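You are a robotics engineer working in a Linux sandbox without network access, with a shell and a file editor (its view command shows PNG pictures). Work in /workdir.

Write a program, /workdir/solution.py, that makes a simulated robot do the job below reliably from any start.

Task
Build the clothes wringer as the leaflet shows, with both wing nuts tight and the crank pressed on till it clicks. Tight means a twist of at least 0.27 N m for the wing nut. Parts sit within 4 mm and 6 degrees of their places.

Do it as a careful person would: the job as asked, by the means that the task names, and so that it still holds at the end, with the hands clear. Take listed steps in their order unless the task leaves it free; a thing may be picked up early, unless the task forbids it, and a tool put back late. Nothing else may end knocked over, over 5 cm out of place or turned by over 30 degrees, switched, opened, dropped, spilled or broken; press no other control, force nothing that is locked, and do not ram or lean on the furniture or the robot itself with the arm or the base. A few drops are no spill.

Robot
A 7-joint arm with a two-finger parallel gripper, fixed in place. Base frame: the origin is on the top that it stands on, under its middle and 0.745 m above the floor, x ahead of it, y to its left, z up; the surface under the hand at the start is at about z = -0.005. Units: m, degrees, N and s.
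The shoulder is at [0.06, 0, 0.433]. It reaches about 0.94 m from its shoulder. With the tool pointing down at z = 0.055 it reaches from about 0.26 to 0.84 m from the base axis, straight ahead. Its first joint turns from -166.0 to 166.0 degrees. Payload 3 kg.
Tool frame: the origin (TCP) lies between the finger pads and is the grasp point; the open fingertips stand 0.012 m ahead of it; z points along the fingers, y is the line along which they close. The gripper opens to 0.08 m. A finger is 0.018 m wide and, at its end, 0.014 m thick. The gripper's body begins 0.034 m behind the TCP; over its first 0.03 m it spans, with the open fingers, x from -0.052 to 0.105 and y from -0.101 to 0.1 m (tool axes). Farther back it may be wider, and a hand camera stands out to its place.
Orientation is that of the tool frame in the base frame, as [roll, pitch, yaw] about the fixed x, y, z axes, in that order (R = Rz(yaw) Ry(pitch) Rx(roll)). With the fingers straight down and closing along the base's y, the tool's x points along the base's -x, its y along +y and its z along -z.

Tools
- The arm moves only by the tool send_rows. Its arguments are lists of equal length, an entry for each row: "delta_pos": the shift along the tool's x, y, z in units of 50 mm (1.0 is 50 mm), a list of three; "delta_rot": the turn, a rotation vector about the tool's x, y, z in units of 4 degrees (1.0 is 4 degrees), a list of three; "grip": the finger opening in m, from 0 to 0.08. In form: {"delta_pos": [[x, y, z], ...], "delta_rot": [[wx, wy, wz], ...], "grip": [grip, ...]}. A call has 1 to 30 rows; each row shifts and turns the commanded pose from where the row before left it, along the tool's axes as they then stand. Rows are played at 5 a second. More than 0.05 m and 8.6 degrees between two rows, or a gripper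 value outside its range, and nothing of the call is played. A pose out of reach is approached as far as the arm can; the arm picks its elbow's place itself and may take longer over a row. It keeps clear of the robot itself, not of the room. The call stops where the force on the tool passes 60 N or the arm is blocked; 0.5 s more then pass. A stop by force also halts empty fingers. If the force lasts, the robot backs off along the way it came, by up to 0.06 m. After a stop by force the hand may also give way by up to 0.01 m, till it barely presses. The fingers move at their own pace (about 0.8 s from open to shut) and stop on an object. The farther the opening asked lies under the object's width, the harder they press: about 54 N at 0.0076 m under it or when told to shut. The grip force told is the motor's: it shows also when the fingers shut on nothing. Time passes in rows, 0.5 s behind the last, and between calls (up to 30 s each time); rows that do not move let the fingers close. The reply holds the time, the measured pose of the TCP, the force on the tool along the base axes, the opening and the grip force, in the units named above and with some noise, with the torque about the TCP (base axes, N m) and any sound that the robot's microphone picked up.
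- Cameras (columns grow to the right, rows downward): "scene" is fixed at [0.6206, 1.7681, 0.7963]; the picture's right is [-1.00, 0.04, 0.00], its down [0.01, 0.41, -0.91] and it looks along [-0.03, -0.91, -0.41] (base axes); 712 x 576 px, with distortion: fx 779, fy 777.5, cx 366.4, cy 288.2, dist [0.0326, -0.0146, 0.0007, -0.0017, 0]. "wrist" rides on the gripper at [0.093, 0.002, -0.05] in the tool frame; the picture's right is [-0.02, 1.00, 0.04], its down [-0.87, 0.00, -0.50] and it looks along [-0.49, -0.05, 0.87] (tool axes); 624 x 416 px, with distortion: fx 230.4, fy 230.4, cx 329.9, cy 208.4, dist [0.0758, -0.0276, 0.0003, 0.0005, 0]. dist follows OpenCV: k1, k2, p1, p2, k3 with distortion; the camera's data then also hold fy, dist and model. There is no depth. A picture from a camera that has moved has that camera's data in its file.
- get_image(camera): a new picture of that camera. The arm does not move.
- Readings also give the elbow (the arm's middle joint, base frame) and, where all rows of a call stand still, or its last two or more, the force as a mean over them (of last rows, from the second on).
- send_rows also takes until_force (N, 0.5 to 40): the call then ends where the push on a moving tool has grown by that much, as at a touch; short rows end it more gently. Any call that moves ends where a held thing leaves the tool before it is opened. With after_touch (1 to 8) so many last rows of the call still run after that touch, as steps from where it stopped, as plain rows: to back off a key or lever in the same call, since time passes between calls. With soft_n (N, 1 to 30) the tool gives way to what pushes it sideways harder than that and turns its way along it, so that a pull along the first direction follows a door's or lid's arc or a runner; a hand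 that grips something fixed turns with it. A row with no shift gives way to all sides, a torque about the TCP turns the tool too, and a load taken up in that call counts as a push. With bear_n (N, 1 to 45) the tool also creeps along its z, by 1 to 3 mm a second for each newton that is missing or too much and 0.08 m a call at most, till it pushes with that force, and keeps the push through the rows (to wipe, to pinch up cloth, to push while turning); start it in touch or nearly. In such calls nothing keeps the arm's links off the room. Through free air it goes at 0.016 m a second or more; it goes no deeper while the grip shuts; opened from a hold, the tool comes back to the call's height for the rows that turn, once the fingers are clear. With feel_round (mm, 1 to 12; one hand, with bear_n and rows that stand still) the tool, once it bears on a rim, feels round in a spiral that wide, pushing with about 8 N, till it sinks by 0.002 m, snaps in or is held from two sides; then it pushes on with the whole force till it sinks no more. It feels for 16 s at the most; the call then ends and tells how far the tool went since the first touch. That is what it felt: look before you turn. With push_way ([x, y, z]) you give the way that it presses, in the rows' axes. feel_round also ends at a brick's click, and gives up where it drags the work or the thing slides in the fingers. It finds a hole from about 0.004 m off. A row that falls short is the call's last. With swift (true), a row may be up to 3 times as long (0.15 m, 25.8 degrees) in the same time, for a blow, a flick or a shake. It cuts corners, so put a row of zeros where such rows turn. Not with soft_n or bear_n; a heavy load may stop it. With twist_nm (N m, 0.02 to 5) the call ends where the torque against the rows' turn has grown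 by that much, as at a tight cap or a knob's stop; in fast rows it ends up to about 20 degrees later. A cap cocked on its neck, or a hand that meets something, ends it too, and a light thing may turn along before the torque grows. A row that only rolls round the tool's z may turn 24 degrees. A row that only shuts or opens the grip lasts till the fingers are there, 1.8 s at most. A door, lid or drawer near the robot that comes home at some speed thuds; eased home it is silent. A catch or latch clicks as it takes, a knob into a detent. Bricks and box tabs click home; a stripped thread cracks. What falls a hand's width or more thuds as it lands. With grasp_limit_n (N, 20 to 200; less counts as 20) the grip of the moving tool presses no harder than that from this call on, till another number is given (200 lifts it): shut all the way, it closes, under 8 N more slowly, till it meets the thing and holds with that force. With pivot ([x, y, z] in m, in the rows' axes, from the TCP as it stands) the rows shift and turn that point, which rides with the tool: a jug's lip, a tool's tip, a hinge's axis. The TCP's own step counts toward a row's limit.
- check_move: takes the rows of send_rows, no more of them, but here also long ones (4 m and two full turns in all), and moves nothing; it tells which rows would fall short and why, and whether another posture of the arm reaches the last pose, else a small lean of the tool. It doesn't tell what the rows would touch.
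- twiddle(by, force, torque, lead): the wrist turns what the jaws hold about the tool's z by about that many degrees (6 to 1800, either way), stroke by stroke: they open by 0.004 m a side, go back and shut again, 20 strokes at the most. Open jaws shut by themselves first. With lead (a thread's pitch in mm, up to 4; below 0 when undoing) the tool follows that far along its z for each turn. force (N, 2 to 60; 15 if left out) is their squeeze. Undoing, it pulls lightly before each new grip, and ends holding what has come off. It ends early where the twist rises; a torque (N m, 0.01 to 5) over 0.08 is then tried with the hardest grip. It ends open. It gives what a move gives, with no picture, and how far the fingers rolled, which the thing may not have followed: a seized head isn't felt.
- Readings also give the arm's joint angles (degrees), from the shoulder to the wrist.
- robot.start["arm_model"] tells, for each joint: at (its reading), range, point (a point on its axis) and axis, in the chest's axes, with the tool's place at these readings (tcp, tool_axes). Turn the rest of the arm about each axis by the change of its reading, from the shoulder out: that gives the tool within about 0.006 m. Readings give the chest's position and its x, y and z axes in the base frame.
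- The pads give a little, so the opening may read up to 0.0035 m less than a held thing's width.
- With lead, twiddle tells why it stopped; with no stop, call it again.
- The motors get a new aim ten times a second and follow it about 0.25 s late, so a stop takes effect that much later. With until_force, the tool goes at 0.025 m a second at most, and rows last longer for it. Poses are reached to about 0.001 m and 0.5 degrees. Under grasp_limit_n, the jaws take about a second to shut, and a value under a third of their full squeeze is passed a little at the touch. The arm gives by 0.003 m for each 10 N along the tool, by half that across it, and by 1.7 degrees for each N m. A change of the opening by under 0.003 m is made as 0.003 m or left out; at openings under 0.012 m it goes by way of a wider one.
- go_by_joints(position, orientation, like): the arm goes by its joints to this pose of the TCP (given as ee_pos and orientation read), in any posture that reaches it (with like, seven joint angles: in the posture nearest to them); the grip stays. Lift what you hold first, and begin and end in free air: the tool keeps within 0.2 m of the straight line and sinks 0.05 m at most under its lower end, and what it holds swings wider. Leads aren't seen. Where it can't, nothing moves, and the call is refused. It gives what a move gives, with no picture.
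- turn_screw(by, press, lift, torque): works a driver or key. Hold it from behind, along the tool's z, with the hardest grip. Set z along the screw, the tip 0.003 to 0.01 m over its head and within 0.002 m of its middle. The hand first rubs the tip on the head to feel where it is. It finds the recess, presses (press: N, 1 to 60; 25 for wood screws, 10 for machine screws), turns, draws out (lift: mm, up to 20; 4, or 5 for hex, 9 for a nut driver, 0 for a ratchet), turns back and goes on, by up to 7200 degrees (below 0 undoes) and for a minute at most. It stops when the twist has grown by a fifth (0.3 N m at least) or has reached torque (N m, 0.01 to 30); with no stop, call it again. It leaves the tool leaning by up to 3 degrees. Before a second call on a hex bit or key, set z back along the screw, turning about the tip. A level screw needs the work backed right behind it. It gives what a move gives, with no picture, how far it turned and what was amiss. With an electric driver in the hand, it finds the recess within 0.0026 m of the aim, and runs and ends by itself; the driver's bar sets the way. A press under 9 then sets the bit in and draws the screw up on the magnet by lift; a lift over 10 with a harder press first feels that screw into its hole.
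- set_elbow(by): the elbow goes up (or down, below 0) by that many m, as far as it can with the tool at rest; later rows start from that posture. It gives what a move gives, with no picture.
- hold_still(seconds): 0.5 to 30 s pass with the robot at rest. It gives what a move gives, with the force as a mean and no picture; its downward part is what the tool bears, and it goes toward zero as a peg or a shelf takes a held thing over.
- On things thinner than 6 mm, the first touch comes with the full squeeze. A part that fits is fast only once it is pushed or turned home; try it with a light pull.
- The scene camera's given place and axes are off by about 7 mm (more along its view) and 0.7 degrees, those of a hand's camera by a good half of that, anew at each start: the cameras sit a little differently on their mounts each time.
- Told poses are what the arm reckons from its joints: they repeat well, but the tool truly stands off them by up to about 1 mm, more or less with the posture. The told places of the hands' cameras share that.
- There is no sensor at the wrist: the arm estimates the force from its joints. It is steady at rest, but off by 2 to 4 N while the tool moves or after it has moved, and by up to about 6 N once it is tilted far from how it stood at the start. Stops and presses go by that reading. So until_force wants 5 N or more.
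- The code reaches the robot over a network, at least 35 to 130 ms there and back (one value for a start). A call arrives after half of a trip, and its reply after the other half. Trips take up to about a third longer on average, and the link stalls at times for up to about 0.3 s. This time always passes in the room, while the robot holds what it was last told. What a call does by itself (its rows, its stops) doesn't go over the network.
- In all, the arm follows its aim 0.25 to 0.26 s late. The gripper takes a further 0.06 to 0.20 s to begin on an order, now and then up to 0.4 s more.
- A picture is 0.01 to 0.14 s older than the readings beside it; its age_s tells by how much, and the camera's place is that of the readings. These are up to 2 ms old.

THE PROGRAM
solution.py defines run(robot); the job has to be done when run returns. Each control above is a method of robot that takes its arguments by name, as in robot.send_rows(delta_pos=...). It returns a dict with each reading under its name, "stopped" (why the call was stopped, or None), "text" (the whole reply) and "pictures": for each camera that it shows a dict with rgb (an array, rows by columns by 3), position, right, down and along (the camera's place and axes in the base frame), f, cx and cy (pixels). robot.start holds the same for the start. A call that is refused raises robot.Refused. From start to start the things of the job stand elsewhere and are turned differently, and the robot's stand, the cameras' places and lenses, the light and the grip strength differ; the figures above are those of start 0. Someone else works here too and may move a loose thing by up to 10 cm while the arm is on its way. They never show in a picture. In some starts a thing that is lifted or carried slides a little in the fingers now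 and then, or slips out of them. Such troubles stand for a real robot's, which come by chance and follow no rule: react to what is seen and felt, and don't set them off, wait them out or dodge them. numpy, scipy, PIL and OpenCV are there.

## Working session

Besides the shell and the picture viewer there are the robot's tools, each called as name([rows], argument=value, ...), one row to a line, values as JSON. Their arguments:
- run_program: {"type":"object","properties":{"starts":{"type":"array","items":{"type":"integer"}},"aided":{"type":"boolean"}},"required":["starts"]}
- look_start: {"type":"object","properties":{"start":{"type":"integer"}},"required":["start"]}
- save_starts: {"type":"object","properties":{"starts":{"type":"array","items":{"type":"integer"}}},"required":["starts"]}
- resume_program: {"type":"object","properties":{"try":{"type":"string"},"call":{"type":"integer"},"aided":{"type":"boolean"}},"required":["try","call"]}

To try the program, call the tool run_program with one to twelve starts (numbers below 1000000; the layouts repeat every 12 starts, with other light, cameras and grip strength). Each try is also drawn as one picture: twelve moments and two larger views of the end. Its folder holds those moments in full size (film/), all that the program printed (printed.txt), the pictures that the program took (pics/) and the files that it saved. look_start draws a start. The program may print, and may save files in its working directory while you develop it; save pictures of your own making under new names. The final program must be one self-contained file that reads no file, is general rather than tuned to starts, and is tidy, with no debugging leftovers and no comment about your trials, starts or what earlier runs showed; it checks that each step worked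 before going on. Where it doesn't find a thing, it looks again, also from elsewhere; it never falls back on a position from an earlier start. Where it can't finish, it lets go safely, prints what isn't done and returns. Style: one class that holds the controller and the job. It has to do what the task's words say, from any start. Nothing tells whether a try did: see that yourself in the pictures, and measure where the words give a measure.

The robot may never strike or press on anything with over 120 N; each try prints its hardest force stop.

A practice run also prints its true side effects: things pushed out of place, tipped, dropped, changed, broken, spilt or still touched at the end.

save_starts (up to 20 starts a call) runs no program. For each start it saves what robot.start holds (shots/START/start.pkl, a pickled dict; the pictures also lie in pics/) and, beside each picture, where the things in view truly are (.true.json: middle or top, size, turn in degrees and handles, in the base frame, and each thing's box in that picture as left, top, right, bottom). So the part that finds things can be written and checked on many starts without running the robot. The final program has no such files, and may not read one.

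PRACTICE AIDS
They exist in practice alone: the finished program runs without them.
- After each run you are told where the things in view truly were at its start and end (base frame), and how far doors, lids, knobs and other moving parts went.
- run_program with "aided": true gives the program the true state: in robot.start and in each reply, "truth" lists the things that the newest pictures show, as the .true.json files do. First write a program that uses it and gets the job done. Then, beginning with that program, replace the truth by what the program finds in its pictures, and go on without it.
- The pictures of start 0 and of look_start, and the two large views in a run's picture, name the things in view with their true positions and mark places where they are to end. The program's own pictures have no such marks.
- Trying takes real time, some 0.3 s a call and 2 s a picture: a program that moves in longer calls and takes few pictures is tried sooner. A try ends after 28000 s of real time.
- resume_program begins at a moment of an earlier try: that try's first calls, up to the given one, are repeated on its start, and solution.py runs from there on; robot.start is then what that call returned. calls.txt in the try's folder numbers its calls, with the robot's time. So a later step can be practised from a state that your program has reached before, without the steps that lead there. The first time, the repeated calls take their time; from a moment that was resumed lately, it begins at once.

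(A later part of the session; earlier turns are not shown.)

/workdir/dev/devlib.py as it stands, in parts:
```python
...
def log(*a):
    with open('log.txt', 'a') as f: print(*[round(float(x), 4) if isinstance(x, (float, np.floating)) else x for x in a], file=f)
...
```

```bash
cd /workdir && bash dev/lg.sh 056_start330 "CHECK 17 " 50 190; cat dev/lg.sh
```

```text
== CHECK 17 call 687 real 2596 cpu 133 sim 1363.7
plan crank moves 3 cost 32.6 at [ 416.3 -143.3    9.1] up [-0.3  1.  -0. ] l1 h38 > l16 h33 drop 3 w19 G[2.  3.8 9.7] |s130|s131
inspect crank 0.73 (0.5, 0.77, 0.08) moved [0.9 0.4 0.7] 0.9 TRUE[-0.8  1.1  0.6] tilt 90
took crank width 19.3 19.6 [ 0.1 -0.3 -0.5] 60.3|s132
hold crank 0.1 [0.  0.1 0.1] [ 0.1 -0.  -0. ] [0.31, 0.33] TRUE[-1.   0.7 -0.2] tilt 90 TRUE[-1.   0.8 -0.2] tilt 90
plan crank moves 2 cost 18.3 at [ 273.8 -167.     9.4] up [0. 1. 0.] l48 h303 > l43 h98 drop 0 w17 G[37.9  6.4 58.2] |s133|s134
inspect crank 0.62 (0.51, 0.82, 0.36) moved [-1.  -0.1 -0. ] 0.1 TRUE[0.  0.8 0.7] tilt 90
took crank width 17.1 16.0 [-0.2  0.1  0.1] 61.4|s135
hold crank 0.3 [-0.1 -0.2 -0.2] [ 0.2 -0.1 -0. ] [0.51, 0.51] TRUE[-0.  -0.  -0.7] tilt 12 TRUE[ 0.  -0.  -0.5] tilt 12
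plan crank moves 1 cost 9.6 at [ 311.1 -182.7    1.5] up [-0.2  0.   1. ] l12 h183 > l66 h0 drop 0 w20 G[-1.2  0.  15. ] |s136|s137
inspect crank 0.74 (0.56, 0.78, 0.07) moved [-0.3 -0.3 -0. ] 1.3 TRUE[-0.3  0.5  0. ] tilt 12
took crank width 19.9 19.6 [-0.   0.1  0.2] 61.1|s138|s139|s140
whole [0.5 0.5] 1.0
REPLAN False False True
SHORT ['out of reach, approached as far as the arm can: row 5 (row 5: joint 1, 2 at its end (1 is at the shoulder); short by 0.031 m and 0.0 degrees)']
SHORT ['out of reach, approached as far as the arm can: row 11 (row 11: joint 1, 2 at its end (1 is at the shoulder); short by 0.019 m and 0.0 degrees)']
REPLAN False False False
SHORT ['out of reach, approached as far as the arm can: row 8 (row 8: joint 1, 2 at its end (1 is at the shoulder); short by 0.014 m and 6.0 degrees)']
REPLAN False False False
SHORT ['out of reach, approached as far as the arm can: row 2 (row 2: joint 1, 2 at its end (1 is at the shoulder); short by 0.008 m and 3.0 degrees)']
REPLAN False False False
SHORT ['out of reach, approached as far as the arm can: row 3 (row 3: joint 1, 2 at its end (1 is at the shoulder); short by 0.009 m and 3.0 degrees)']
REPLAN False False False
SHORT ['out of reach, approached as far as the arm can: row 5 (row 5: joint 1, 2 at its end (1 is at the shoulder); short by 0.011 m and 3.0 degrees)']
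REPLAN False False False
SHORT ['out of reach, approached as far as the arm can: row 10 (row 10: joint 1, 2 at its end (1 is at the shoulder); short by 0.008 m and 0.0 degrees)']
REPLAN False False False
SHORT ['out of reach, approached as far as the arm can: row 8 (row 8: joint 1, 2 at its end (1 is at the shoulder); short by 0.004 m and 6.0 degrees)']
SHORT ['out of reach, approached as far as the arm can: row 4 (row 4: joint 1, 2 at its end (1 is at the shoulder); short by 0.004 m and 6.0 degrees)']
SHORT ['out of reach, approached as far as the arm can: row 3 (row 3: joint 1, 2 at its end (1 is at the shoulder); short by 0.003 m and 4.0 degrees)']
SHORT ['out of reach, approached as far as the arm can: row 3 (row 3: joint 1, 2 at its end (1 is at the shoulder); short by 0.003 m and 4.0 degrees)']
SHORT ['out of reach, approached as far as the arm can: row 7 (row 7: joint 1, 2 at its end (1 is at the shoulder); short by 0.004 m and 0.0 degrees)']
SHORT ['out of reach, approached as far as the arm can: row 6 (row 6: joint 1, 2 at its end (1 is at the shoulder); short by 0.004 m and 0.0 degrees)']|s141|s142|s143
SHORT ['out of reach, approached as far as the arm can: row 11 (row 11: joint 1, 2, 7 at its end (1 is at the shoulder); short by 0.0 m and 3.0 degrees)']
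SEEK crank 3 [((0.39), ([ 323.5, -167.8,    9.3]))]
SHORT ['out of reach, approached as far as the arm can: row 5 (row 5: joint 2, 7 at its end (1 is at the shoulder); short by 0.008 m and 0.0 degrees)']|s144|s145|s146|s147|s148
SHORT ['out of reach, approached as far as the arm can: row 5 (row 5: joint 1, 2 at its end (1 is at the shoulder); short by 0.009 m and 1.0 degrees)']|s149
SHORT ['out of reach, approached as far as the arm can: row 14 (row 14: joint 1, 2 at its end (1 is at the shoulder); short by 0.005 m and 3.0 degrees)']|s150|s151
SHORT ['out of reach, approached as far as the arm can: row 13 (row 13: joint 1, 7 at its end (1 is at the shoulder); short by 0.004 m and 2.0 degrees)']|s152|s153
SEEK crank 10 [((0.48), ([ 361.2, -107.8,    1.4]))]
plan crank moves 1 cost 14.0 at [ 361.2 -107.8    1.4] up [-0.2  0.   1. ] l33 h29 > l45 h180 drop 0 w20 G[-2.1  0.  14.4] 
SHORT ['out of reach, approached as far as the arm can: row 25 (row 25: joint 1, 2 at its end (1 is at the shoulder); short by 0.008 m and 7.0 degrees)']
SHORT ['out of reach, approached as far as the arm can: row 2 (row 2: joint 1, 2 at its end (1 is at the shoulder); short by 0.007 m and 5.0 degrees)']
plan crank moves 1 cost 19.0 at [ 361.2 -107.8    1.4] up [-0.2  0.   1. ] l33 h29 > l45 h180 drop 0 w20 G[-2.1  0.  14.4] 
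SHORT ['out of reach, approached as far as the arm can: row 2 (row 2: joint 1, 2 at its end (1 is at the shoulder); short by 0.008 m and 5.0 degrees)']
SHORT ['out of reach, approached as far as the arm can: row 2 (row 2: joint 1, 2 at its end (1 is at the shoulder); short by 0.008 m and 5.0 degrees)']
plan crank moves 2 cost 19.1 at [ 361.2 -107.8    1.4] up [-0.2  0.   1. ] l4 h29 > l4 h303 drop 0 w17 G[36.8  0.  55. ] 
SHORT ['out of reach, approached as far as the arm can: row 2 (row 2: joint 1, 2 at its end (1 is at the shoulder); short by 0.005 m and 3.0 degrees)']|s154
inspect crank 0.5 (0.25, 0.8, 0.28) moved [ 3.6  1.7 -1.5] 7.8 TRUE[-2.5 -0.   1.5] tilt 90
SHORT ['out of reach, approached as far as the arm can: row 1 (row 1: joint 1, 2 at its end (1 is at the shoulder); short by 0.003 m and 1.0 degrees)']
#!/bin/bash
# lg.sh RUN [from-pattern] [n] [w]
awk -v p="${2:-.}" '$0~p{f=1} f' /workdir/runs/$1/log.txt | grep -v "  play\|^travel\|review\|^follow\|^snug" | sed 's/^  shot \([0-9]*\).*/s\1/; s/np.float64//g; s/array//g' | cut -c1-${4:-200} | tr '\n' '|' | sed 's/|\([a-zA-Z=][a-zA-Z=]\)/\n\1/g' | head -${3:-50}
```

```bash
cd /workdir && cat src/g_plan.py
```

```text
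    # ------------------------------------------------------------ planning

    def hand(self, T, opening):
        """The palm and both fingers as (solid, pose) pairs."""
        out = shift(EY * opening / 2)
        return [(self.palm, T), (self.finger, T @ out), (self.finger, T @ np.diag([-1, -1, 1, 1]) @ out)]

    def obstacles(self, but=None):
        return self.fixed + self.scenery(but)[1:]

    def strain(self, T):
        """How awkward tool poses are for the arm; infinite where they can't be taken."""
        arm, lean = self.posture(T), np.degrees(np.arccos(np.clip(-T[..., 2, 2], -1, 1)))
        cost = (lean / 60 + 3 * ramp(np.abs(arm.roll), 130, 180) ** 2 + 6 * ramp(arm.bend, 25, -25) ** 2
                + 2 * arm.aside ** 2 + 2 * ramp(arm.spare, 0.04, 0.005) ** 2 + 3 * ramp(arm.spare, 0.39, 0.425))
        return np.where((lean < 72) & (arm.spare > 0.005) & (arm.spare < 0.425) & (arm.bend > -25), cost, np.inf)

    def crowding(self, T, opening, things):
        """How tight the hand stands among things; infinite where it touches them."""
        arm, cost = self.posture(T), 0.0
        wrist = (self.wrist, shift(arm.wrist) @ swing(EZ, arm.axis))
        pairs = [(wrist, thing) for thing in things] + [((self.body, T), self.keep_out)]
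        if any(gap(*pair, FREE_AIR) < FREE_AIR for pair in pairs):
            return np.inf
        for piece, least, ample in zip(self.hand(T, opening), (2.5, 0.4, 0.4), (10, 4, 4)):
            for thing in things:
                room = gap(piece, thing, ample * MM) / MM
                if room < least:
                    return np.inf
                on_floor = piece[0] is self.finger and (thing is self.table or thing is self.board)
                cost += (0.1 if on_floor else 1.2) * ((ample - room) / (ample - least)) ** 2
        return cost

    def housing_room(self, T):
        """How far the wrist's housing keeps from the kit, wherever the arm may swing it round a tool at pose T."""
        arm = self.posture(T)
        swings = np.linspace(-1, 1, 9) * (30 + 70 * ramp(arm.bend, 35, -20))
        middles = np.array([apply(T @ turn(EZ, a) @ inverse(T), arm.housing) for a in swings])
        tall = [self.stand] + [(part.kind.solid, part.T) for part in self.parts if part.seat]
        return min(cdist(s.points, apply(inverse(P), middles)).min() for s, P in tall) - HOUSING_RADIUS

    def room(self, T):
        """How far the hand and what it holds keep from everything at tool pose T, up to the width of free air."""
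        moving = self.hand(T, max(self.grip, self.opening))
        moving += [(self.held.kind.solid, T @ self.hold)] if self.held else []
        things = self.obstacles(self.held) + [self.keep_out]
        return min(gap(piece, thing, FREE_AIR) for thing in things for piece in moving)

    def way_out(self, T):
        """The nearest pose in free air that the tool reaches from T in a straight line, or None."""
        least = min(self.room(T) - 0.5 * MM, 2 * MM)
        ahead, front = self.frame[:3, 0], -self.frame[:3, 1]
        for way in (unit(backward(T) + outward(T)), backward(T), -T[:3, 2], unit(front + EZ / 3), unit(ahead + EZ / 3),
                    unit(EZ / 3 - front)):
            for length in np.arange(0, 0.17, 0.005):
                room = self.room(P := shift(way * length) @ T)
                if room < least:
                    break
                over = (raised(P, up) for up in np.arange(0.015, 0.21 - P[2, 3], 0.015))
                if room >= FREE_AIR and all(self.room(Q) > 6 * MM for Q in over):
                    return P
        return None

    def route(self, start, end):
        """Poses that lead from one pose in free air to another: up as far as needed, across, and down."""
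        ends = [[T] + [raised(T, z - T[2, 3]) for z in HEIGHTS if z > T[2, 3] + 0.01] for T in (start, end)]
        lowest = self.floors[1] + min(0.1, norm((end - start)[:2, 3]))
        ways = sorted(([a, b] for a in ends[0] for b in ends[1] if min(a[2, 3], b[2, 3]) > lowest),
                      key=lambda way: way[0][2, 3] + way[1][2, 3])
        for by_front in (False, True):
            for way in ways:
                if by_front:
                    heading = np.mean([self.lean_and_heading(T)[1] for T in way])
                    front = shift(np.r_[self.spot(170, -140, 0)[:2, 3], max(T[2, 3] for T in way)])
                    way.insert(1, front @ turn(EZ, heading) @ turn(EY, 180))
                poses = [T for a, b in zip(way, way[1:]) for T in self.between(a, b, 0.02, 10)]
                arm = self.posture(np.array(poses))
                if arm.spare.min() > 0.002 and arm.bend.min() > min(0, arm.bend[0] - 5, arm.bend[-1] - 5) and all(
                        self.room(T) > FREE_AIR - MM for first in (2, 0, 3, 1) for T in poses[first::4]):
                    return way
        return None

    def travel(self, goal):
        """Goes to a tool pose, over and around things and feeling its way in; tells whether the tool arrived."""
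        start, end = self.way_out(self.aim), self.way_out(goal)
        if start is None:
            log("NO WAY OUT")  # DEV
            self.feel(raised(self.tool, max(0, self.frame[2, 3] + 0.25 - self.tool[2, 3])), 10)
            start = self.aim
        way = None if end is None else self.route(start, end)
        log("travel", apply(inverse(self.frame), goal[:3, 3]) / MM, way and [int(T[2, 3] / MM) for T in way], end is None)  # DEV
        if way is None:
            return False
        way = [start] + way + [end]
        way = [b for a, b in zip([self.aim] + way, way) if not np.allclose(a, b)] or [end]
        return self.move(*way, rest=1) and (np.allclose(end, goal) or self.feel(goal, 10) < 3 * MM)

    def seat_goals(self, seat):
        """Where a part may be let go for a seat: in it, or a little above, from where it slides home."""
        return [Record(T=about(raised(T, drop * MM)[:3, 3], turn(self.frame[:3, 0], tilt)) @ raised(T, drop * MM),
                       seat=seat, drop=drop * MM, tilt=tilt, cost=drop / 6 + tilt / 8)
                for T in lookalikes(seat.kind, seat.T) for drop in seat.drops for tilt in seat.tilts]

    def berths(self, part, things):
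        """Poses in which a part can rest on free places of the board."""
        kind, s = part.kind, part.kind.solid
        points = np.array([self.spot(x, y, BOARD_TOP)[:3, 3]
                           for x in range(-340, 380, 20) for y in range(-180, 60, 20)])
        room = np.min([distance(other, apply(inverse(P), points + EZ * 5 * MM)) for other, P in things[2:]], axis=0)
        beside = distance(self.stand[0], apply(inverse(self.frame), points))
        costs = (4 * ramp(room, 0.08, 0) ** 2 + 2 * ramp(beside, 0.13, 0.05)
                 + np.linalg.norm(points - part.T[:3, 3], axis=1) + 6 * np.abs(np.linalg.norm(points, axis=1) - 0.6))
        rests = [(T, period) for down, period in kind.rests
                 if (size := np.ptp(apply(T := resting(s, down), s.corners), axis=0)).min() > 0.2 * size[2]]
        chosen, found = [], []
        for k in np.argsort(costs):
            if len(chosen) < 3 + 3 * kind.large and all(norm(points[k] - points[other]) > 0.07 for other in chosen):
                chosen.append(k)
                poses = [shift(points[k]) @ turn(EZ, a) @ T for T, period in rests for a in range(0, period, 30)]
                found += [(costs[k] + 3 * (T[2, 2] < 0.9), T) for T in poses
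                          if all(gap((s, T), thing, 0.01) >= 0.01 for thing in things[2:])]
        if kind.name == "shelf":
            found += [(0.0, T) for T in (self.spot(*SHELF_REST) @ at_mm(x, 0, 0) for x in (0, 20, -20))
                      if all(gap((s, T), thing, 0.005) >= 0.005 for thing in things[4:])]
        return found

    def berth_goals(self, kind, T, cost):
        """Where a part may be let go to rest at T: there, or tipped so little that it settles there."""
        s, goals = kind.solid, []
        if kind.large:
            tilts = [(EX, 62)] + [(EY, 72), (EY, 80)] * (kind.name == "pan") if len(kind.rests) > 1 else []
        else:
            axes = [EY] if kind.tube else [EY, EX]
            tilts = [(axis, tilt) for tilt in ((8,) if s.half[2] > 0.02 else (9, 18)) for axis in axes]
        for P in lookalikes(kind, T):
            goals += [Record(T=raised(P, up * MM), rest=T, seat=None, drop=up * MM, cost=cost + up) for up in (0, 3)]
            for tipped in [P @ turn(axis, side * tilt) for axis, tilt in tilts for side in SIDES if T[2, 2] > 0.99]:
                corner = s.corners[apply(tipped, s.corners)[:, 2].argmin()]
                goals.append(Record(T=shift(apply(P, corner) - apply(tipped, corner)) @ tipped, rest=T, seat=None,
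                                    drop=0.0, cost=cost + min(turn_between(P, tipped) / 8, 3)))
        return goals

    def appraise(self, grasp, option, things):
        """What the tightness of taking or letting go a part by a grasp adds to the cost; notes the best opening."""
        T = option.T @ (grasp.H if hasattr(option, "seat") else grasp.G)
        alike = [P for P in self.shunned if norm((T - P)[:3, 3]) < 0.03 and abs(T[:3, 1] @ P[:3, 1]) > 0.95]
        same = sum(norm((T - P)[:3, 3]) < 0.01 and turn_between(T, P) < 18 for P in alike)
        shut = self.crowding(T, grasp.width, things) + len(alike) + (0, 4, np.inf)[min(2, same)]
        if shut == np.inf:
            return shut
        near = 10 * ramp(self.housing_room(T), 15 * MM, -5 * MM)
        if hasattr(option, "seat"):
            return near + (shut + self.crowding(T, grasp.width + LET_GO, things)) / 2
        cost, option.opening = min((extra + self.crowding(T, grasp.width + more, things), grasp.width + more)
                                   for more, extra in ((12 * MM, 0), (6 * MM, 0.5)))
        return near + shut + cost

    def plan(self, part, goals, things, berths=()):
        """The first move on the cheapest way to bring a part to one of the goals, if need be by way of berths.

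        Places and grasps are the nodes of a graph; its edges are checked for room only once they lie on the best path.
        """
        kind, grasps = part.kind, part.kind.grasps
        if self.held:
            grasps = [Record(G=inverse(self.hold), H=inverse(self.hold), width=self.opening, cost=0, fits=True)]
        takes = [[Record(T=P, cost=5) for P in lookalikes(kind, T)] for T in [part.T] + [T for _, T in berths]] + [[]]
        puts = [[]] + [self.berth_goals(kind, T, cost) for cost, T in berths] + [goals]
        end, edges = len(puts) - 1, {}
        for place in range(end + 1):
            for options, way in ((takes[place], 1), (puts[place], -1)):
                holds = np.array([grasp.G if way > 0 else grasp.H for grasp in grasps])
                tools = np.array([option.T for option in options]).reshape(-1, 1, 4, 4) @ holds
                lowest = (tools[..., 2, :3] @ self.palm.corners.T).min(-1) + tools[..., 2, 3]
                costs = np.where(lowest > self.floors[int(0 < place < end)] + 2 * MM, self.strain(tools), np.inf)
                suited = [grasp.fits or not (place == end and goals[0].seat) for grasp in grasps]
                for k, g in np.argwhere((costs < np.inf) & suited):
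                    cost = costs[k, g] + options[k].cost + (grasps[g].cost if way > 0 else 0.1)
                    edges.setdefault((place, end + 1 + g)[::way], []).append([cost, False, options[k]])
        if self.held:
            edges[0, end + 1] = [[1, True, Record(T=None, opening=None)]]
        weights = np.zeros((end + 1 + len(grasps),) * 2)
        for edge, options in edges.items():
            options.sort(key=lambda option: option[0])
            weights[edge] = options[0][0]
        weights = csr_matrix(weights)
        while True:
            costs, before = dijkstra(weights, indices=0, return_predecessors=True)
            if costs[end] == np.inf:
                return None
            nodes = [end]
            while nodes[0]:
                nodes.insert(0, before[nodes[0]])
            path = list(zip(nodes, nodes[1:]))
            edge = next((edge for edge in path[:1] + path[:0:-1] if not edges[edge][0][1]), None)
            if edge is None:
                take, put = (edges[edge][0][2] for edge in path[:2])
                return Record(part=part, cost=costs[end], grasp=grasps[nodes[1] - end - 1], T=take.T,
                              moves=len(path) // 2,  # DEV
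                              opening=take.opening, goal=put)
            cost, _, option = edges[edge][0]
            option = Record(**vars(option))
            edges[edge][0] = [cost + self.appraise(grasps[max(edge) - end - 1], option, things), True, option]
            edges[edge].sort(key=lambda option: option[0])
            weights[edge] = edges[edge][0][0]

    def plan_step(self, seat):
        """The best next move for a seat, with any of the loose parts of its kind that have been seen."""
        goals, plans = self.seat_goals(seat), []
        for roundabout in (False, True):
            for part in self.loose(seat.kind):
                things = self.obstacles(part)
                plans.append(self.plan(part, goals, things, self.berths(part, things) if roundabout else ()))
            best = min(filter(None, plans), key=lambda plan: plan.cost, default=None)
            if best and best.cost < 20:
                break
        return best

    def plan_aside(self, part, *away_from):
        """The best move that brings a part to another, free place, and well away from the given things."""
        things = self.obstacles(part)
        goals = [goal for cost, T in self.berths(part, things) if part is self.held or norm((T - part.T)[:2, 3]) > 0.05
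                 if all(gap((part.kind.solid, T), thing, 0.055) >= 0.055 for thing in away_from)
                 for goal in self.berth_goals(part.kind, T, cost)]
        if part is self.held and part.kind.large:
            goals.append(Record(T=part.T, rest=part.T, seat=None, drop=0.0, cost=0.0))
        return self.plan(part, goals, things) if goals else None

    def plan_pinch(self, part):
        """A move that gets a small part out of a spot or a lie in which none of its grasps has room.

        If it can be, the part is tipped toward the nearest of its rests; a washer on its edge so that it falls flat.
        """
        if part.kind.large:
            return None
        s, things, best = part.kind.solid, self.obstacles(part), None
        now, rest = -part.T[2, :3], nearest_rest(part.kind, part.T) @ part.T[:3, :3]
        downs = [(0, rest), (1, unit(rest + now)), (8, now)]
        if part.kind.name == "washer" and abs(part.T[2, 2]) < 0.2:
            downs = [(0, unit(0.32 * EZ + now))]
        places = np.unique([apply(T, s.middle)[:2].round(4) for _, T in self.berths(part, things)], axis=0)
        rests = [(cost, shift(np.r_[place, self.floors[1]]) @ turn(EZ, a) @ resting(s, down))
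                 for place in places if norm(place - part.T[:2, 3]) > 0.03
                 for a in range(0, 360, 45) for cost, down in downs]
        goals = [Record(T=raised(T, up * MM), rest=T, seat=None, drop=up * MM, cost=cost + up / 3)
                 for cost, T in rests for up in (0, 4, 8)]
        poses = np.array([goal.T for goal in goals]).reshape(-1, 4, 4)
        for grasp in pinches(s, part.T):
            take, cost = Record(T=part.T), grasp.cost + self.strain(part.T @ grasp.G)
            bound = best.cost if best else np.inf
            if cost < bound and (cost := cost + self.appraise(grasp, take, things)) < bound:
                costs = cost + self.strain(poses @ grasp.G) + [goal.cost for goal in goals]
                best = next((Record(part=part, cost=costs[k], grasp=grasp, goal=goals[k], **vars(take))
                             for k in np.argsort(costs)
                             if costs[k] < bound and self.appraise(grasp, goals[k], things) < 3), best)
        return best

    def plan_clearing(self, part):
        """A move that takes away a loose neighbour of a part, the nearest that can be taken."""
        hemmed = (part.kind.solid, part.T)
        near = [(gap(hemmed, (other.kind.solid, other.T), 0.05), k)
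                for k, other in enumerate(self.parts) if other is not part and not other.seat and other.T is not None]
        plans = (self.plan_aside(self.parts[k], hemmed) for room, k in sorted(near) if room < 0.05)
        return next(filter(None, plans), None)

    def within_reach(self, kind, T, things):
        """Whether any grasp of a part at pose T has room among the things."""
        return any(self.strain(P @ grasp.G) < 6 and self.appraise(grasp, Record(T=P), things) < np.inf
                   for P in lookalikes(kind, T) for grasp in kind.grasps)

    def plan_drag(self, part):
        """Where the shut fingertips can bear on a part that can't be grasped, and a way to draw it that frees it."""
        def clear(way):
            return all(gap((s, shift(way * u + EZ * 3 * MM) @ part.T), thing, MM) > 0
                       for u in (0.3, 0.6, 1) for thing in things)

        def drawback(way):
            return abs(norm(middle + way) - 0.6) - self.within_reach(part.kind, shift(way) @ part.T, things)

        s, things = part.kind.solid, self.obstacles(part)
        points, middle = apply(part.T, s.points), apply(part.T, s.middle)
        ways = (turn(EZ, a)[:3, 0] * length for length in (0.06, 0.03) for a in range(0, 360, 30))
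        ways = sorted(filter(clear, ways), key=drawback)
        spots = (points + unit(middle - points) * 8 * MM)[::len(points) // 60 + 1]
        spots[:, 2] = [points[np.linalg.norm((points - spot)[:, :2], axis=1) < 0.02, 2].max() for spot in spots]
        tools = np.array([shift(spot + EZ * 9 * MM * np.sin(np.radians(abs(lean))))
                          @ turn(EZ, heading) @ turn(EY, 180 + lean) @ at_mm(0, 0, -12)
                          for spot in spots for heading in range(0, 360, 30) for lean in (0, 20, -20, 40, -40)])
        costs = self.strain(tools) + 4 * np.linalg.norm(tools[:, :2, 3] - middle[:2], axis=1) / s.radius
        costs += 3 * sum(np.linalg.norm(tools[:, :3, 3] - T[:3, 3], axis=1) < 0.015 for T in self.shunned)
        best = [tools[k] for k in np.argsort(costs)[:200] if costs[k] < np.inf]
        return next(((T, way) for way in ways[:6] for T in best
                     if all(self.strain(P) + self.crowding(P, 0, things) < np.inf for P in (T, shift(way) @ T))), None)

    def plan_next(self, seat):
        """The next move toward filling a seat, or None."""
        others = (way(part) for way in (self.plan_aside, self.plan_pinch, self.plan_clearing)
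                  for part in self.loose(seat.kind))
        return self.plan_step(seat) or next(filter(None, others), None)

    def seats(self):
        """The leaflet's steps: each part's place, how far above it the part meets its guides, and how to let go."""
        def seat(name, T, entry, drops=(0,), tilts=(0,)):
            return Record(kind=self.kinds[name], T=T, entry=entry * self.scale * MM, drops=drops, tilts=tilts,
                          done=False, missed=False)

        axle, along = SILL_TOP + 12.6 + SHAFT_RADIUS, turn(EY, 90)
        block, washer = SILL_TOP + 61.6, POST_TOP + BAR_THICK
        ends, studs = [(s * POST_X, 0) for s in SIDES], [(s * POST_X, -s * STUD_Y) for s in SIDES]
        return ([seat("pan", self.spot(0, 0, 10.2), 5.5)]
                + [seat("fork", self.spot(*xy, SILL_TOP), POST_TOP - SILL_TOP, range(0, 40, 3)) for xy in ends]
                + [seat("drive roller", self.spot(0, 0, axle) @ along, block - axle + SHAFT_RADIUS),
                   seat("top roller", self.spot(0, 0, axle + 2 * ROLLER_RADIUS) @ along, 10)]
                + [seat("block", self.spot(*xy, block), POST_TOP - block, range(0, 30, 2)) for xy in ends]
                + [seat("spring", self.spot(*xy, block + 14.3), 9.5, (0, 1.5, 3)) for xy in ends]
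                + [seat("bar", self.spot(0, 0, POST_TOP), STUD_TOP - POST_TOP)]
                + [seat("washer", self.spot(*xy, washer), STUD_TOP - washer, (1, 3, 5, 7)) for xy in studs]
                + [seat("nut", self.spot(*xy, STUD_TOP - 7.2), 7.2) for xy in studs]
                + [seat("shelf", self.spot(0, PIN_Y, PIN_FOOT), PIN_TOP - PIN_FOOT, (21,), range(14, 30, 2))]
                + [seat("guide", self.spot(s * PIN_X, PIN_Y, PIN_FOOT + 8.4), PIN_TOP - PIN_FOOT - 8.4, (0, 2, 4, 6))
                   for s in SIDES]
                + [seat("crank", self.spot(DRIVE_END - 17, 0, axle) @ along, 19)])
```

```bash
cd /workdir && cat src/e_arm.py
```

```text
# Stances for looking over the table: x, y, z (mm, frame axes), the camera's heading and its added dip (degrees).
SURVEY = [(-110, -10, 220, 200, 25), (-290, -60, 200, 200, 0), (-320, -70, 220, 270, 5), (-20, -40, 220, 270, 10),
          (-70, -20, 220, 360, -10), (180, -130, 215, 380, 25), (360, -150, 140, 360, 15), (360, 30, 140, 360, 15),
          (400, -60, 140, 270, 15), (240, 20, 150, 270, 15), (250, -170, 140, 270, 15), (370, -130, 140, 200, 15),
          (300, 20, 150, 190, 15)]
LOOKOUT = 0.28  # the height from which the frame is looked for
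HOUSING_ASIDE, HOUSING_RADIUS = 0.075, 0.055  # the round housing on one side of the wrist joint
SLIGHT_TURN = 25  # degrees: a turn of the hand that is always made the short way round
HEIGHTS = (0.05, 0.08, 0.11, 0.15, 0.19, 0.22, 0.25, 0.28, 0.32)  # at which the tool may cross the table


class WringerBuilder:
    """The arm's controller and the job."""

    def __init__(self, robot):
        self.robot = robot
        self.reply = self.tool = self.joints = self.opening = None
        self.parts, self.steps, self.shunned, self.mirages, self.doubted = [], [], [], [], []
        self.held = self.hold = self.width = self.frame = self.site = None
        self.heard, self.askew, self.idle_twists = "", False, [0.05]
        self.note(robot.start)
        self.aim, self.grip = self.tool, min(self.opening, 0.08)
        model = robot.start["arm_model"]
        joints = np.array(model["point"]) + robot.start["chest position"]
        self.shoulder = joints[1]
        self.upper_arm, self.forearm = norm(joints[3] - joints[1]), norm(joints[4] - joints[3])
        wrist = np.array(model["tool_axes"]) @ (np.array(model["point"][4]) - model["tcp"])
        self.wrist_aside, self.wrist_back = norm(wrist[:2]), -wrist[2]
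        self.forearm_bend = np.radians(angle(joints[4] - joints[3], model["axis"][4]))
        self.roll_middle = np.mean(model["range"][6])
        self.mount = inverse(self.tool) @ make_view(robot.start["pictures"]["wrist"]).told
        self.lens = np.eye(4)
        self.grey = np.log(np.full(3, 128, np.float32))
        self.finger, self.palm = solid(*finger_shape(), step=3), solid(*palm_shape(self.mount[:3, 3]), step=12)
        self.wrist, self.body = solid(*wrist_shape(), step=20), solid([self.palm.pieces[0] / MM], step=50)
        self.scale = 1.0

    # ------------------------------------------------------------ the arm

    def note(self, reply):
        self.reply = reply
        self.tool = pose(Rotation.from_euler("xyz", reply["orientation"], degrees=True).as_matrix(), reply["ee_pos"])
        self.joints, self.opening = np.array(reply["joint angles"]), reply["opening"]
        self.heard += "".join(line for line in reply["text"].splitlines() if line.startswith("heard"))

    def grip_holds(self):
        """Tells whether the fingers hold their part as they did; if not, notes whether it has fallen or only turned."""
        gone = "left the tool" in (self.reply["stopped"] or "")
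        if not gone and abs(self.opening - self.width) < min(4 * MM, self.width / 2):
            return True
        self.note(self.robot.hold_still(seconds=1.0))
        log("DROPPED" if self.opening < 0.7 * MM else "ASKEW", self.held.kind.name, self.opening, self.width)  # DEV
        self.width, self.askew = self.opening, True
        if self.opening < 0.7 * MM:
            self.lose_fallen(self.held)
            self.held = None
        return False

    def posture(self, T):
        """The arm with its elbow up and the tool at T, for one pose or an array of them."""
        x, z = T[..., :3, 0], T[..., :3, 2]
        knuckle = T[..., :3, 3] - z * self.wrist_back - self.shoulder
        inward = unit(z * dot(knuckle, z)[..., None] - knuckle)
        span = knuckle + inward * self.wrist_aside
        length, out = np.sqrt(dot(span, span)), unit(span * [1, 1, 0])
        cosine = (length ** 2 + self.forearm ** 2 - self.upper_arm ** 2) / (2 * length * self.forearm)
        dip = (np.arccos(np.clip(cosine, -1, 1)) - np.arcsin(span[..., 2] / length) + self.forearm_bend)[..., None]
        axis, level = out * np.cos(dip) - EZ * np.sin(dip), np.cross(EZ, out)
        roll = np.degrees(np.arctan2(dot(np.cross(inward, x), z), dot(inward, x))) - self.roll_middle
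        wrist = span + self.shoulder
        return Record(wrist=wrist, housing=wrist + np.cross(z, inward) * HOUSING_ASIDE, axis=axis, roll=wrapped(roll),
                      bend=np.degrees(np.arcsin(dot(np.cross(axis, z), level))), aside=dot(z, level),
                      spare=self.upper_arm + self.forearm - length)

    def lean_and_heading(self, T):
        """A tool pose as a lean from straight down and a heading, counted the way that the last joint can turn."""
        lean = swing(-EZ, T[:3, 2])
        x = lean[:3, :3].T @ T[:3, 0]
        heading = np.degrees(np.arctan2(-x[1], -x[0]))
        out = T[:3, 3] - T[:3, 2] * self.wrist_back - self.shoulder
        roll = self.posture(T).roll + self.roll_middle
        if turn_between(T, self.tool) < SLIGHT_TURN:
            roll = wrapped(roll, self.joints[6] + self.joints[4] * np.cos(np.radians(self.joints[5])))
        return rotvec(lean), wrapped(heading, np.degrees(np.arctan2(out[1], out[0])) - roll)

    def between(self, A, B, step, swivel):
        """Tool poses from A to B, at most step metres and swivel degrees apart, easing in and out."""
        (lean_a, heading_a), (lean_b, heading_b) = self.lean_and_heading(A), self.lean_and_heading(B)
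        if turn_between(A, B) < SLIGHT_TURN:
            heading_b = wrapped(heading_b, heading_a)
        sweep = abs(heading_b - heading_a) + np.degrees(norm(lean_b - lean_a))
        count = max(1, int(np.ceil(max(norm(B[:3, 3] - A[:3, 3]) / step, sweep / swivel))))
        pace = np.ones(count) if count < 3 else np.r_[0.4, np.ones(count), 0.4]
        return [pose(rotation(lean_a + (lean_b - lean_a) * u), A[:3, 3] + (B[:3, 3] - A[:3, 3]) * u)
                @ turn(EZ, heading_a + (heading_b - heading_a) * u) @ turn(EY, 180)
                for u in np.cumsum(pace) / pace.sum()]

    def play(self, poses, **options):
        """Sends the tool through the poses, one row each; tells whether all of them were played without mishap."""
        for first in range(0, len(poses), 30):
            batch = [rounded(T) for T in poses[first:first + 30]]
            rows = [inverse(a) @ b for a, b in zip([rounded(self.aim)] + batch, batch)]
            shifts = [(row[:3, 3] / 0.05).round(7).tolist() for row in rows]
            turns = [(np.degrees(rotvec(row)) / 4).round(7).tolist() for row in rows]
            grips = [float(self.grip)] * len(rows)
            try:
                self.note(self.robot.send_rows(delta_pos=shifts, delta_rot=turns, grip=grips, **options))
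            except self.robot.Refused:
                log("Refused", traceback.format_exc()[-300:])  # DEV
                return False
            self.aim = batch[-1]
            log("  play", len(rows), options or "", "at", self.where(), "err", (self.tool[:3, 3] - self.aim[:3, 3]) / MM, round(turn_between(self.tool, self.aim), 2), self.reply["ft_force"], "open", self.opening, "q", self.joints.round().tolist(), self.reply["stopped"] or "")  # DEV
            short = (self.reply["stopped"] or "out of reach" in self.reply["text"]
                     or norm((self.tool - self.aim)[:3, 3]) > 0.03 or turn_between(self.tool, self.aim) > 12)
            log("SHORT", [l for l in self.reply["text"].splitlines() if "reach" in l]) if short and not self.reply["stopped"] else 0  # DEV
            if self.held and not self.grip_holds() or short:
                self.aim = self.tool
                return False
        return True

    def move(self, *goals, step=0.04, swivel=8.0, rest=0):
        """Moves through free air by way of the given poses; tells whether the tool arrived."""
        poses = []
        for a, b in zip((self.aim,) + goals, goals):
            poses += self.between(a, b, step, swivel)
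        self.play(poses + poses[-1:] * rest)
        miss = inverse(self.aim) @ self.tool
        share = 1.0 if norm(miss[:3, 3]) > 2 * MM or turn_between(miss, np.eye(4)) > 1 else 0.2 * (len(poses) > 3)
        self.aim = self.aim @ pose(rotation(rotvec(miss) * share), miss[:3, 3] * share)
        return norm(self.tool[:3, 3] - goals[-1][:3, 3]) < 6 * MM and turn_between(self.tool, goals[-1]) < 3

    def steer(self, goal, step=0.004, rest=1, **options):
        """A short move that also makes up for what the tool now stands off its aim."""
        return self.play((poses := self.between(self.aim, goal @ inverse(self.tool) @ self.aim, step, 3.0))
                         + poses[-1:] * rest, **options)

    def feel(self, goal, force, step=0.004):
        """Steers to a pose until something stands in the way; gives the distance that is left."""
        left, held = np.inf, self.held
        while not self.steer(goal, step, until_force=force) and self.held is held:
            before, left = left, norm((self.tool - goal)[:3, 3])
            if left < 1.5 * MM or left > before - MM:
                break
        return norm((self.tool - goal)[:3, 3])

    def set_grip(self, opening, **options):
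        self.grip = float(np.clip(opening, 0, 0.08))
        self.play([self.aim] * 2, **options)

    def picture(self):
        """A new view from the hand's camera, which also tells the tool's pose more finely than the readings."""
        picture = self.robot.get_image(camera="wrist")["pictures"]["wrist"]
        view = make_view(picture)
        view.T, view.tool, view.opening = view.told @ self.lens, view.told @ inverse(self.mount), self.opening
        self.balance(view)
        view.id = keep_shot(picture, self)  # DEV
        return view

    def stance(self, x, y, z, heading, pitch=0.0):
        """A tool pose over the board's point (mm): the camera looks along heading, and further down by pitch."""
        return self.site @ at_mm(x, y, z) @ turn(EZ, heading) @ turn(EY, 180 + pitch)
```

```bash
cd /workdir && n=$(grep -n "took crank width 19.9" runs/056_start330/log.txt | cut -d: -f1); sed -n "$n,$((n+42))p" runs/056_start330/log.txt | cut -c1-230
```

```text
took crank width 19.9 19.6 [-0.   0.1  0.2] 61.1
  play 6  at [ 309.2 -182.8   41.2] err [-0.3  0.5  0.4] 0.13 [0.4, 0.0, -0.6] open 0.0195 q [114.0, 62.0, -43.0, 115.0, 57.0, 32.0, 65.0] 
travel [171.9   0.   61. ] [110, 110] False
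  play 30  at [182.9 -14.7 101. ] err [0.  0.  0.3] 0.29 [0.2, 2.5, 2.3] open 0.0195 q [130.0, 56.0, -52.0, 145.0, -26.0, 29.0, -23.0] 
  play 5  at [169.1   0.9  69. ] err [ 1.8 -2.3  3. ] 0.49 [4.1, 0.2, 16.5] open 0.0195 q [126.0, 61.0, -46.0, 142.0, -31.0, 31.0, -29.0] 
  play 6 {'until_force': 10} at [170.1   0.4  68.6] err [ 1.3 -1.3  7.6] 0.07 [1.3, 1.3, 2.8] open 0.0195 q [126.0, 61.0, -46.0, 142.0, -31.0, 30.0, -29.0] stopped in row 4: the force on the tool changed by as much as was asked; t
  play 3 {'until_force': 10} at [170.4   0.7  68.2] err [ 0.9 -1.4  7.2] 0.57 [0.9, 2.4, 2.3] open 0.0195 q [126.0, 61.0, -46.0, 143.0, -31.0, 30.0, -29.0] stopped in row 3: the force on the tool changed by as much as was asked; t
travel [  0.   0. 240.] [250, 249] False
  play 20  at [  0.3  -0.2 240.3] err [-0.1  0.3  0.3] 0.33 [-1.3, 1.4, 0.5] open 0.0195 q [146.0, -2.0, -124.0, 148.0, -5.0, 30.0, -111.0] 
  shot 138 call 733 real 2727 cpu 137 sim 1460.3
travel [  0.   0. 240.] [249, 249] False
  play 14  at [  0.3  -0.1 240. ] err [-0.2  0.3  0. ] 0.25 [-0.5, -0.4, 0.7] open 0.0195 q [137.0, -4.0, -116.0, 148.0, -7.0, 30.0, -29.0] 
  shot 139 call 735 real 2733 cpu 137 sim 1464.0
travel [  0.   0. 240.] [249, 249] False
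  play 14  at [  0.3   0.2 240. ] err [-0.3  0.   0. ] 0.29 [-0.1, 0.3, 1.1] open 0.0195 q [137.0, -4.0, -116.0, 148.0, -6.0, 30.0, 50.0] 
  shot 140 call 737 real 2739 cpu 137 sim 1467.7
whole [0.5 0.5] 1.0
follow 3 0.48 0.5 [ 0.   0.6 -0. ] 0.01
REPLAN False False True
travel [   0.3 -140.   210.8] [249, 220] False
  play 30  at [   0.6 -134.   211.5] err [ 0.   0.5 -0.6] 0.23 [-0.3, 0.4, 3.5] open 0.0195 q [162.0, -55.0, -113.0, 128.0, -115.0, 101.0, -30.0] 
  play 3  at [   0.4 -140.2  210.5] err [ 0.1  0.2 -0.3] 0.18 [-0.4, 2.0, 2.0] open 0.0195 q [164.0, -58.0, -113.0, 127.0, -119.0, 105.0, -38.0] 
travel [ 171.9 -140.   100.7] [219, 190] False
  play 10  at [  99.7 -138.9  193.3] err [ 59.7 -40.7  92.6] 0.18 [0.6, 0.3, 2.3] open 0.0195 q [164.0, -99.0, -101.0, 131.0, -151.0, 140.0, -53.0] 
SHORT ['out of reach, approached as far as the arm can: row 5 (row 5: joint 1, 2 at its end (1 is at the shoulder); short by 0.031 m and 0.0 degrees)']
travel [171.9   0.   61. ] [202, 219] False
  play 13  at [170.8   0.7  96.6] err [ 0.5 -1.2 30.6] 0.39 [0.6, 2.4, 4.6] open 0.0195 q [164.0, -99.0, -116.0, 145.0, -140.0, 145.0, -26.0] 
SHORT ['out of reach, approached as far as the arm can: row 11 (row 11: joint 1, 2 at its end (1 is at the shoulder); short by 0.019 m and 0.0 degrees)']
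REPLAN False False False
travel [ 308.4 -206.9   30.6] [150, 110] False
  play 27  at [197.7 -41.7 132.7] err [   1.4 -198.8  102.1] 92.15 [0.8, -0.4, 2.5] open 0.0195 q [164.0, -99.0, -104.0, 142.0, -127.0, 137.0, -48.0] 
SHORT ['out of reach, approached as far as the arm can: row 8 (row 8: joint 1, 2 at its end (1 is at the shoulder); short by 0.014 m and 6.0 degrees)']
REPLAN False False False
travel [ 308.4 -206.9   30.6] [141, 110] False
  play 21  at [202.2 -50.5 131.2] err [   2.5 -189.   100.6] 87.07 [-0.3, -0.3, 1.6] open 0.0195 q [164.0, -99.0, -103.0, 140.0, -125.0, 134.0, -53.0] 
SHORT ['out of reach, approached as far as the arm can: row 2 (row 2: joint 1, 2 at its end (1 is at the shoulder); short by 0.008 m and 3.0 degrees)']
REPLAN False False False
travel [ 296.8 -204.5   30.6] [140, 110] False
  play 17  at [214.5 -72.1 126.7] err [  -4.2 -155.9   96.1] 58.92 [0.6, -0.3, 2.1] open 0.0195 q [164.0, -99.0, -101.0, 137.0, -120.0, 126.0, -60.0] 
SHORT ['out of reach, approached as far as the arm can: row 3 (row 3: joint 1, 2 at its end (1 is at the shoulder); short by 0.009 m and 3.0 degrees)']
REPLAN False False False
travel [ 288.  -196.7   30.6] [136, 110] False
  play 12  at [ 249.8 -132.9  113.7] err [ -3.3 -74.3  83.1] 25.34 [-0.5, 0.1, 1.0] open 0.0195 q [164.0, -99.0, -98.0, 125.0, -107.0, 103.0, -69.0] 
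```

```bash
cd /workdir && cat > dev/t_q.py <<'E'
import re,glob,sys,numpy as np
for d in sorted(sum([glob.glob(f'/workdir/runs/{r}_start*') for r in sys.argv[1:]],[])):
    try: t=open(d+'/log.txt').read()
    except: continue
    q=np.array([eval(m) for m in re.findall(r' q (\[[^\]]*\])',t)])
    if not len(q): continue
    a=np.abs(q[:,2]); b=a*(np.abs(q[:,1])>25)
    print(d[-12:], len(q), 'J3 max',a.max(),'p50',np.median(a),'p90',np.percentile(a,90).round(),'| out max',b.max(),'J2min',q[:,1].min(),'J1',q[:,0].min(),q[:,0].max(), 'short', t.count('SHORT'))
E
python dev/t_q.py 049 051 052 056; grep -n "set_elbow\|go_by_joints" dev/*.py | head
```

```text
049_start202 536 J3 max 94.0 p50 20.0 p90 46.0 | out max 62.0 J2min -7.0 J1 -24.0 133.0 short 0
049_start203 574 J3 max 79.0 p50 22.0 p90 40.0 | out max 79.0 J2min 10.0 J1 -47.0 94.0 short 0
049_start204 585 J3 max 70.0 p50 20.0 p90 58.0 | out max 70.0 J2min -2.0 J1 -58.0 76.0 short 0
049_start205 526 J3 max 80.0 p50 22.0 p90 47.0 | out max 80.0 J2min 3.0 J1 -74.0 85.0 short 0
049_start206 614 J3 max 45.0 p50 14.0 p90 29.0 | out max 45.0 J2min -6.0 J1 -44.0 77.0 short 0
049_start207 551 J3 max 103.0 p50 30.0 p90 61.0 | out max 87.0 J2min -17.0 J1 1.0 152.0 short 0
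049_start209 541 J3 max 53.0 p50 10.0 p90 30.0 | out max 53.0 J2min 4.0 J1 -29.0 128.0 short 0
049_start210 646 J3 max 104.0 p50 14.0 p90 33.0 | out max 51.0 J2min -9.0 J1 -32.0 156.0 short 0
049_start211 595 J3 max 62.0 p50 25.0 p90 54.0 | out max 62.0 J2min -11.0 J1 -125.0 -3.0 short 0
/049_start84 599 J3 max 75.0 p50 33.0 p90 66.0 | out max 75.0 J2min -1.0 J1 -15.0 113.0 short 0
/049_start85 540 J3 max 80.0 p50 31.0 p90 60.0 | out max 80.0 J2min 4.0 J1 -74.0 100.0 short 0
/049_start91 600 J3 max 105.0 p50 14.0 p90 33.0 | out max 105.0 J2min 3.0 J1 -78.0 84.0 short 0
051_start150 778 J3 max 102.0 p50 14.0 p90 34.0 | out max 102.0 J2min -12.0 J1 -75.0 108.0 short 0
051_start301 499 J3 max 74.0 p50 17.0 p90 41.0 | out max 69.0 J2min 5.0 J1 -68.0 89.0 short 0
051_start302 616 J3 max 68.0 p50 17.0 p90 33.0 | out max 68.0 J2min -5.0 J1 -75.0 80.0 short 0
051_start303 612 J3 max 102.0 p50 21.0 p90 53.0 | out max 87.0 J2min -17.0 J1 -1.0 152.0 short 0
051_start304 551 J3 max 47.0 p50 12.0 p90 29.0 | out max 47.0 J2min 1.0 J1 1.0 100.0 short 0
051_start305 497 J3 max 49.0 p50 12.0 p90 25.0 | out max 49.0 J2min 4.0 J1 -36.0 94.0 short 0
051_start306 581 J3 max 103.0 p50 16.0 p90 37.0 | out max 52.0 J2min -9.0 J1 -12.0 155.0 short 1
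051_start307 539 J3 max 76.0 p50 26.0 p90 45.0 | out max 65.0 J2min 2.0 J1 -131.0 3.0 short 0
051_start308 623 J3 max 67.0 p50 13.0 p90 27.0 | out max 36.0 J2min 3.0 J1 -45.0 75.0 short 0
051_start309 612 J3 max 65.0 p50 11.0 p90 27.0 | out max 65.0 J2min 3.0 J1 5.0 120.0 short 0
051_start310 572 J3 max 94.0 p50 36.0 p90 65.0 | out max 94.0 J2min -2.0 J1 -76.0 97.0 short 0
051_start311 546 J3 max 78.0 p50 23.0 p90 37.0 | out max 78.0 J2min 9.0 J1 -46.0 88.0 short 0
052_start150 547 J3 max 102.0 p50 21.0 p90 36.0 | out max 102.0 J2min -12.0 J1 -76.0 107.0 short 0
052_start307 636 J3 max 65.0 p50 16.0 p90 38.0 | out max 65.0 J2min -8.0 J1 -113.0 -2.0 short 0
052_start309 568 J3 max 51.0 p50 10.0 p90 25.0 | out max 42.0 J2min 3.0 J1 3.0 115.0 short 0
052_start311 240 J3 max 78.0 p50 22.0 p90 39.0 | out max 78.0 J2min 10.0 J1 -46.0 60.0 short 0
052_start312 602 J3 max 55.0 p50 16.0 p90 26.0 | out max 55.0 J2min -1.0 J1 -33.0 88.0 short 0
052_start313 620 J3 max 79.0 p50 18.0 p90 46.0 | out max 62.0 J2min 12.0 J1 -69.0 60.0 short 0
052_start314 598 J3 max 97.0 p50 31.0 p90 48.0 | out max 67.0 J2min -3.0 J1 -93.0 75.0 short 0
052_start315 702 J3 max 108.0 p50 19.0 p90 36.0 | out max 108.0 J2min -5.0 J1 -78.0 117.0 short 0
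052_start316 598 J3 max 84.0 p50 23.0 p90 42.0 | out max 84.0 J2min 9.0 J1 -44.0 71.0 short 0
052_start317 516 J3 max 82.0 p50 28.0 p90 46.0 | out max 82.0 J2min 6.0 J1 -70.0 77.0 short 0
052_start320 537 J3 max 46.0 p50 12.0 p90 35.0 | out max 43.0 J2min 1.0 J1 -8.0 87.0 short 0
052_start322 623 J3 max 77.0 p50 29.0 p90 52.0 | out max 77.0 J2min -6.0 J1 -14.0 116.0 short 0
056_start311 529 J3 max 79.0 p50 24.0 p90 40.0 | out max 79.0 J2min 9.0 J1 -47.0 87.0 short 0
056_start313 555 J3 max 80.0 p50 20.0 p90 39.0 | out max 68.0 J2min 3.0 J1 -71.0 105.0 short 0
056_start323 596 J3 max 45.0 p50 10.0 p90 35.0 | out max 42.0 J2min 8.0 J1 -25.0 94.0 short 0
056_start324 621 J3 max 74.0 p50 19.0 p90 66.0 | out max 74.0 J2min -1.0 J1 -56.0 76.0 short 0
056_start325 610 J3 max 80.0 p50 12.0 p90 31.0 | out max 80.0 J2min 3.0 J1 -74.0 65.0 short 0
056_start326 592 J3 max 94.0 p50 30.0 p90 45.0 | out max 94.0 J2min -3.0 J1 -92.0 76.0 short 0
056_start327 572 J3 max 99.0 p50 35.0 p90 61.0 | out max 83.0 J2min -16.0 J1 4.0 148.0 short 0
056_start328 693 J3 max 84.0 p50 24.0 p90 48.0 | out max 84.0 J2min 6.0 J1 -44.0 131.0 short 2
056_start329 506 J3 max 43.0 p50 8.0 p90 30.0 | out max 43.0 J2min 4.0 J1 -39.0 77.0 short 0
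056_start330 710 J3 max 152.0 p50 28.0 p90 104.0 | out max 146.0 J2min -100.0 J1 -124.0 164.0 short 72
056_start331 623 J3 max 123.0 p50 13.0 p90 42.0 | out max 60.0 J2min 2.0 J1 -76.0 102.0 short 0
056_start332 628 J3 max 43.0 p50 12.0 p90 34.0 | out max 43.0 J2min 1.0 J1 -27.0 91.0 short 0
```

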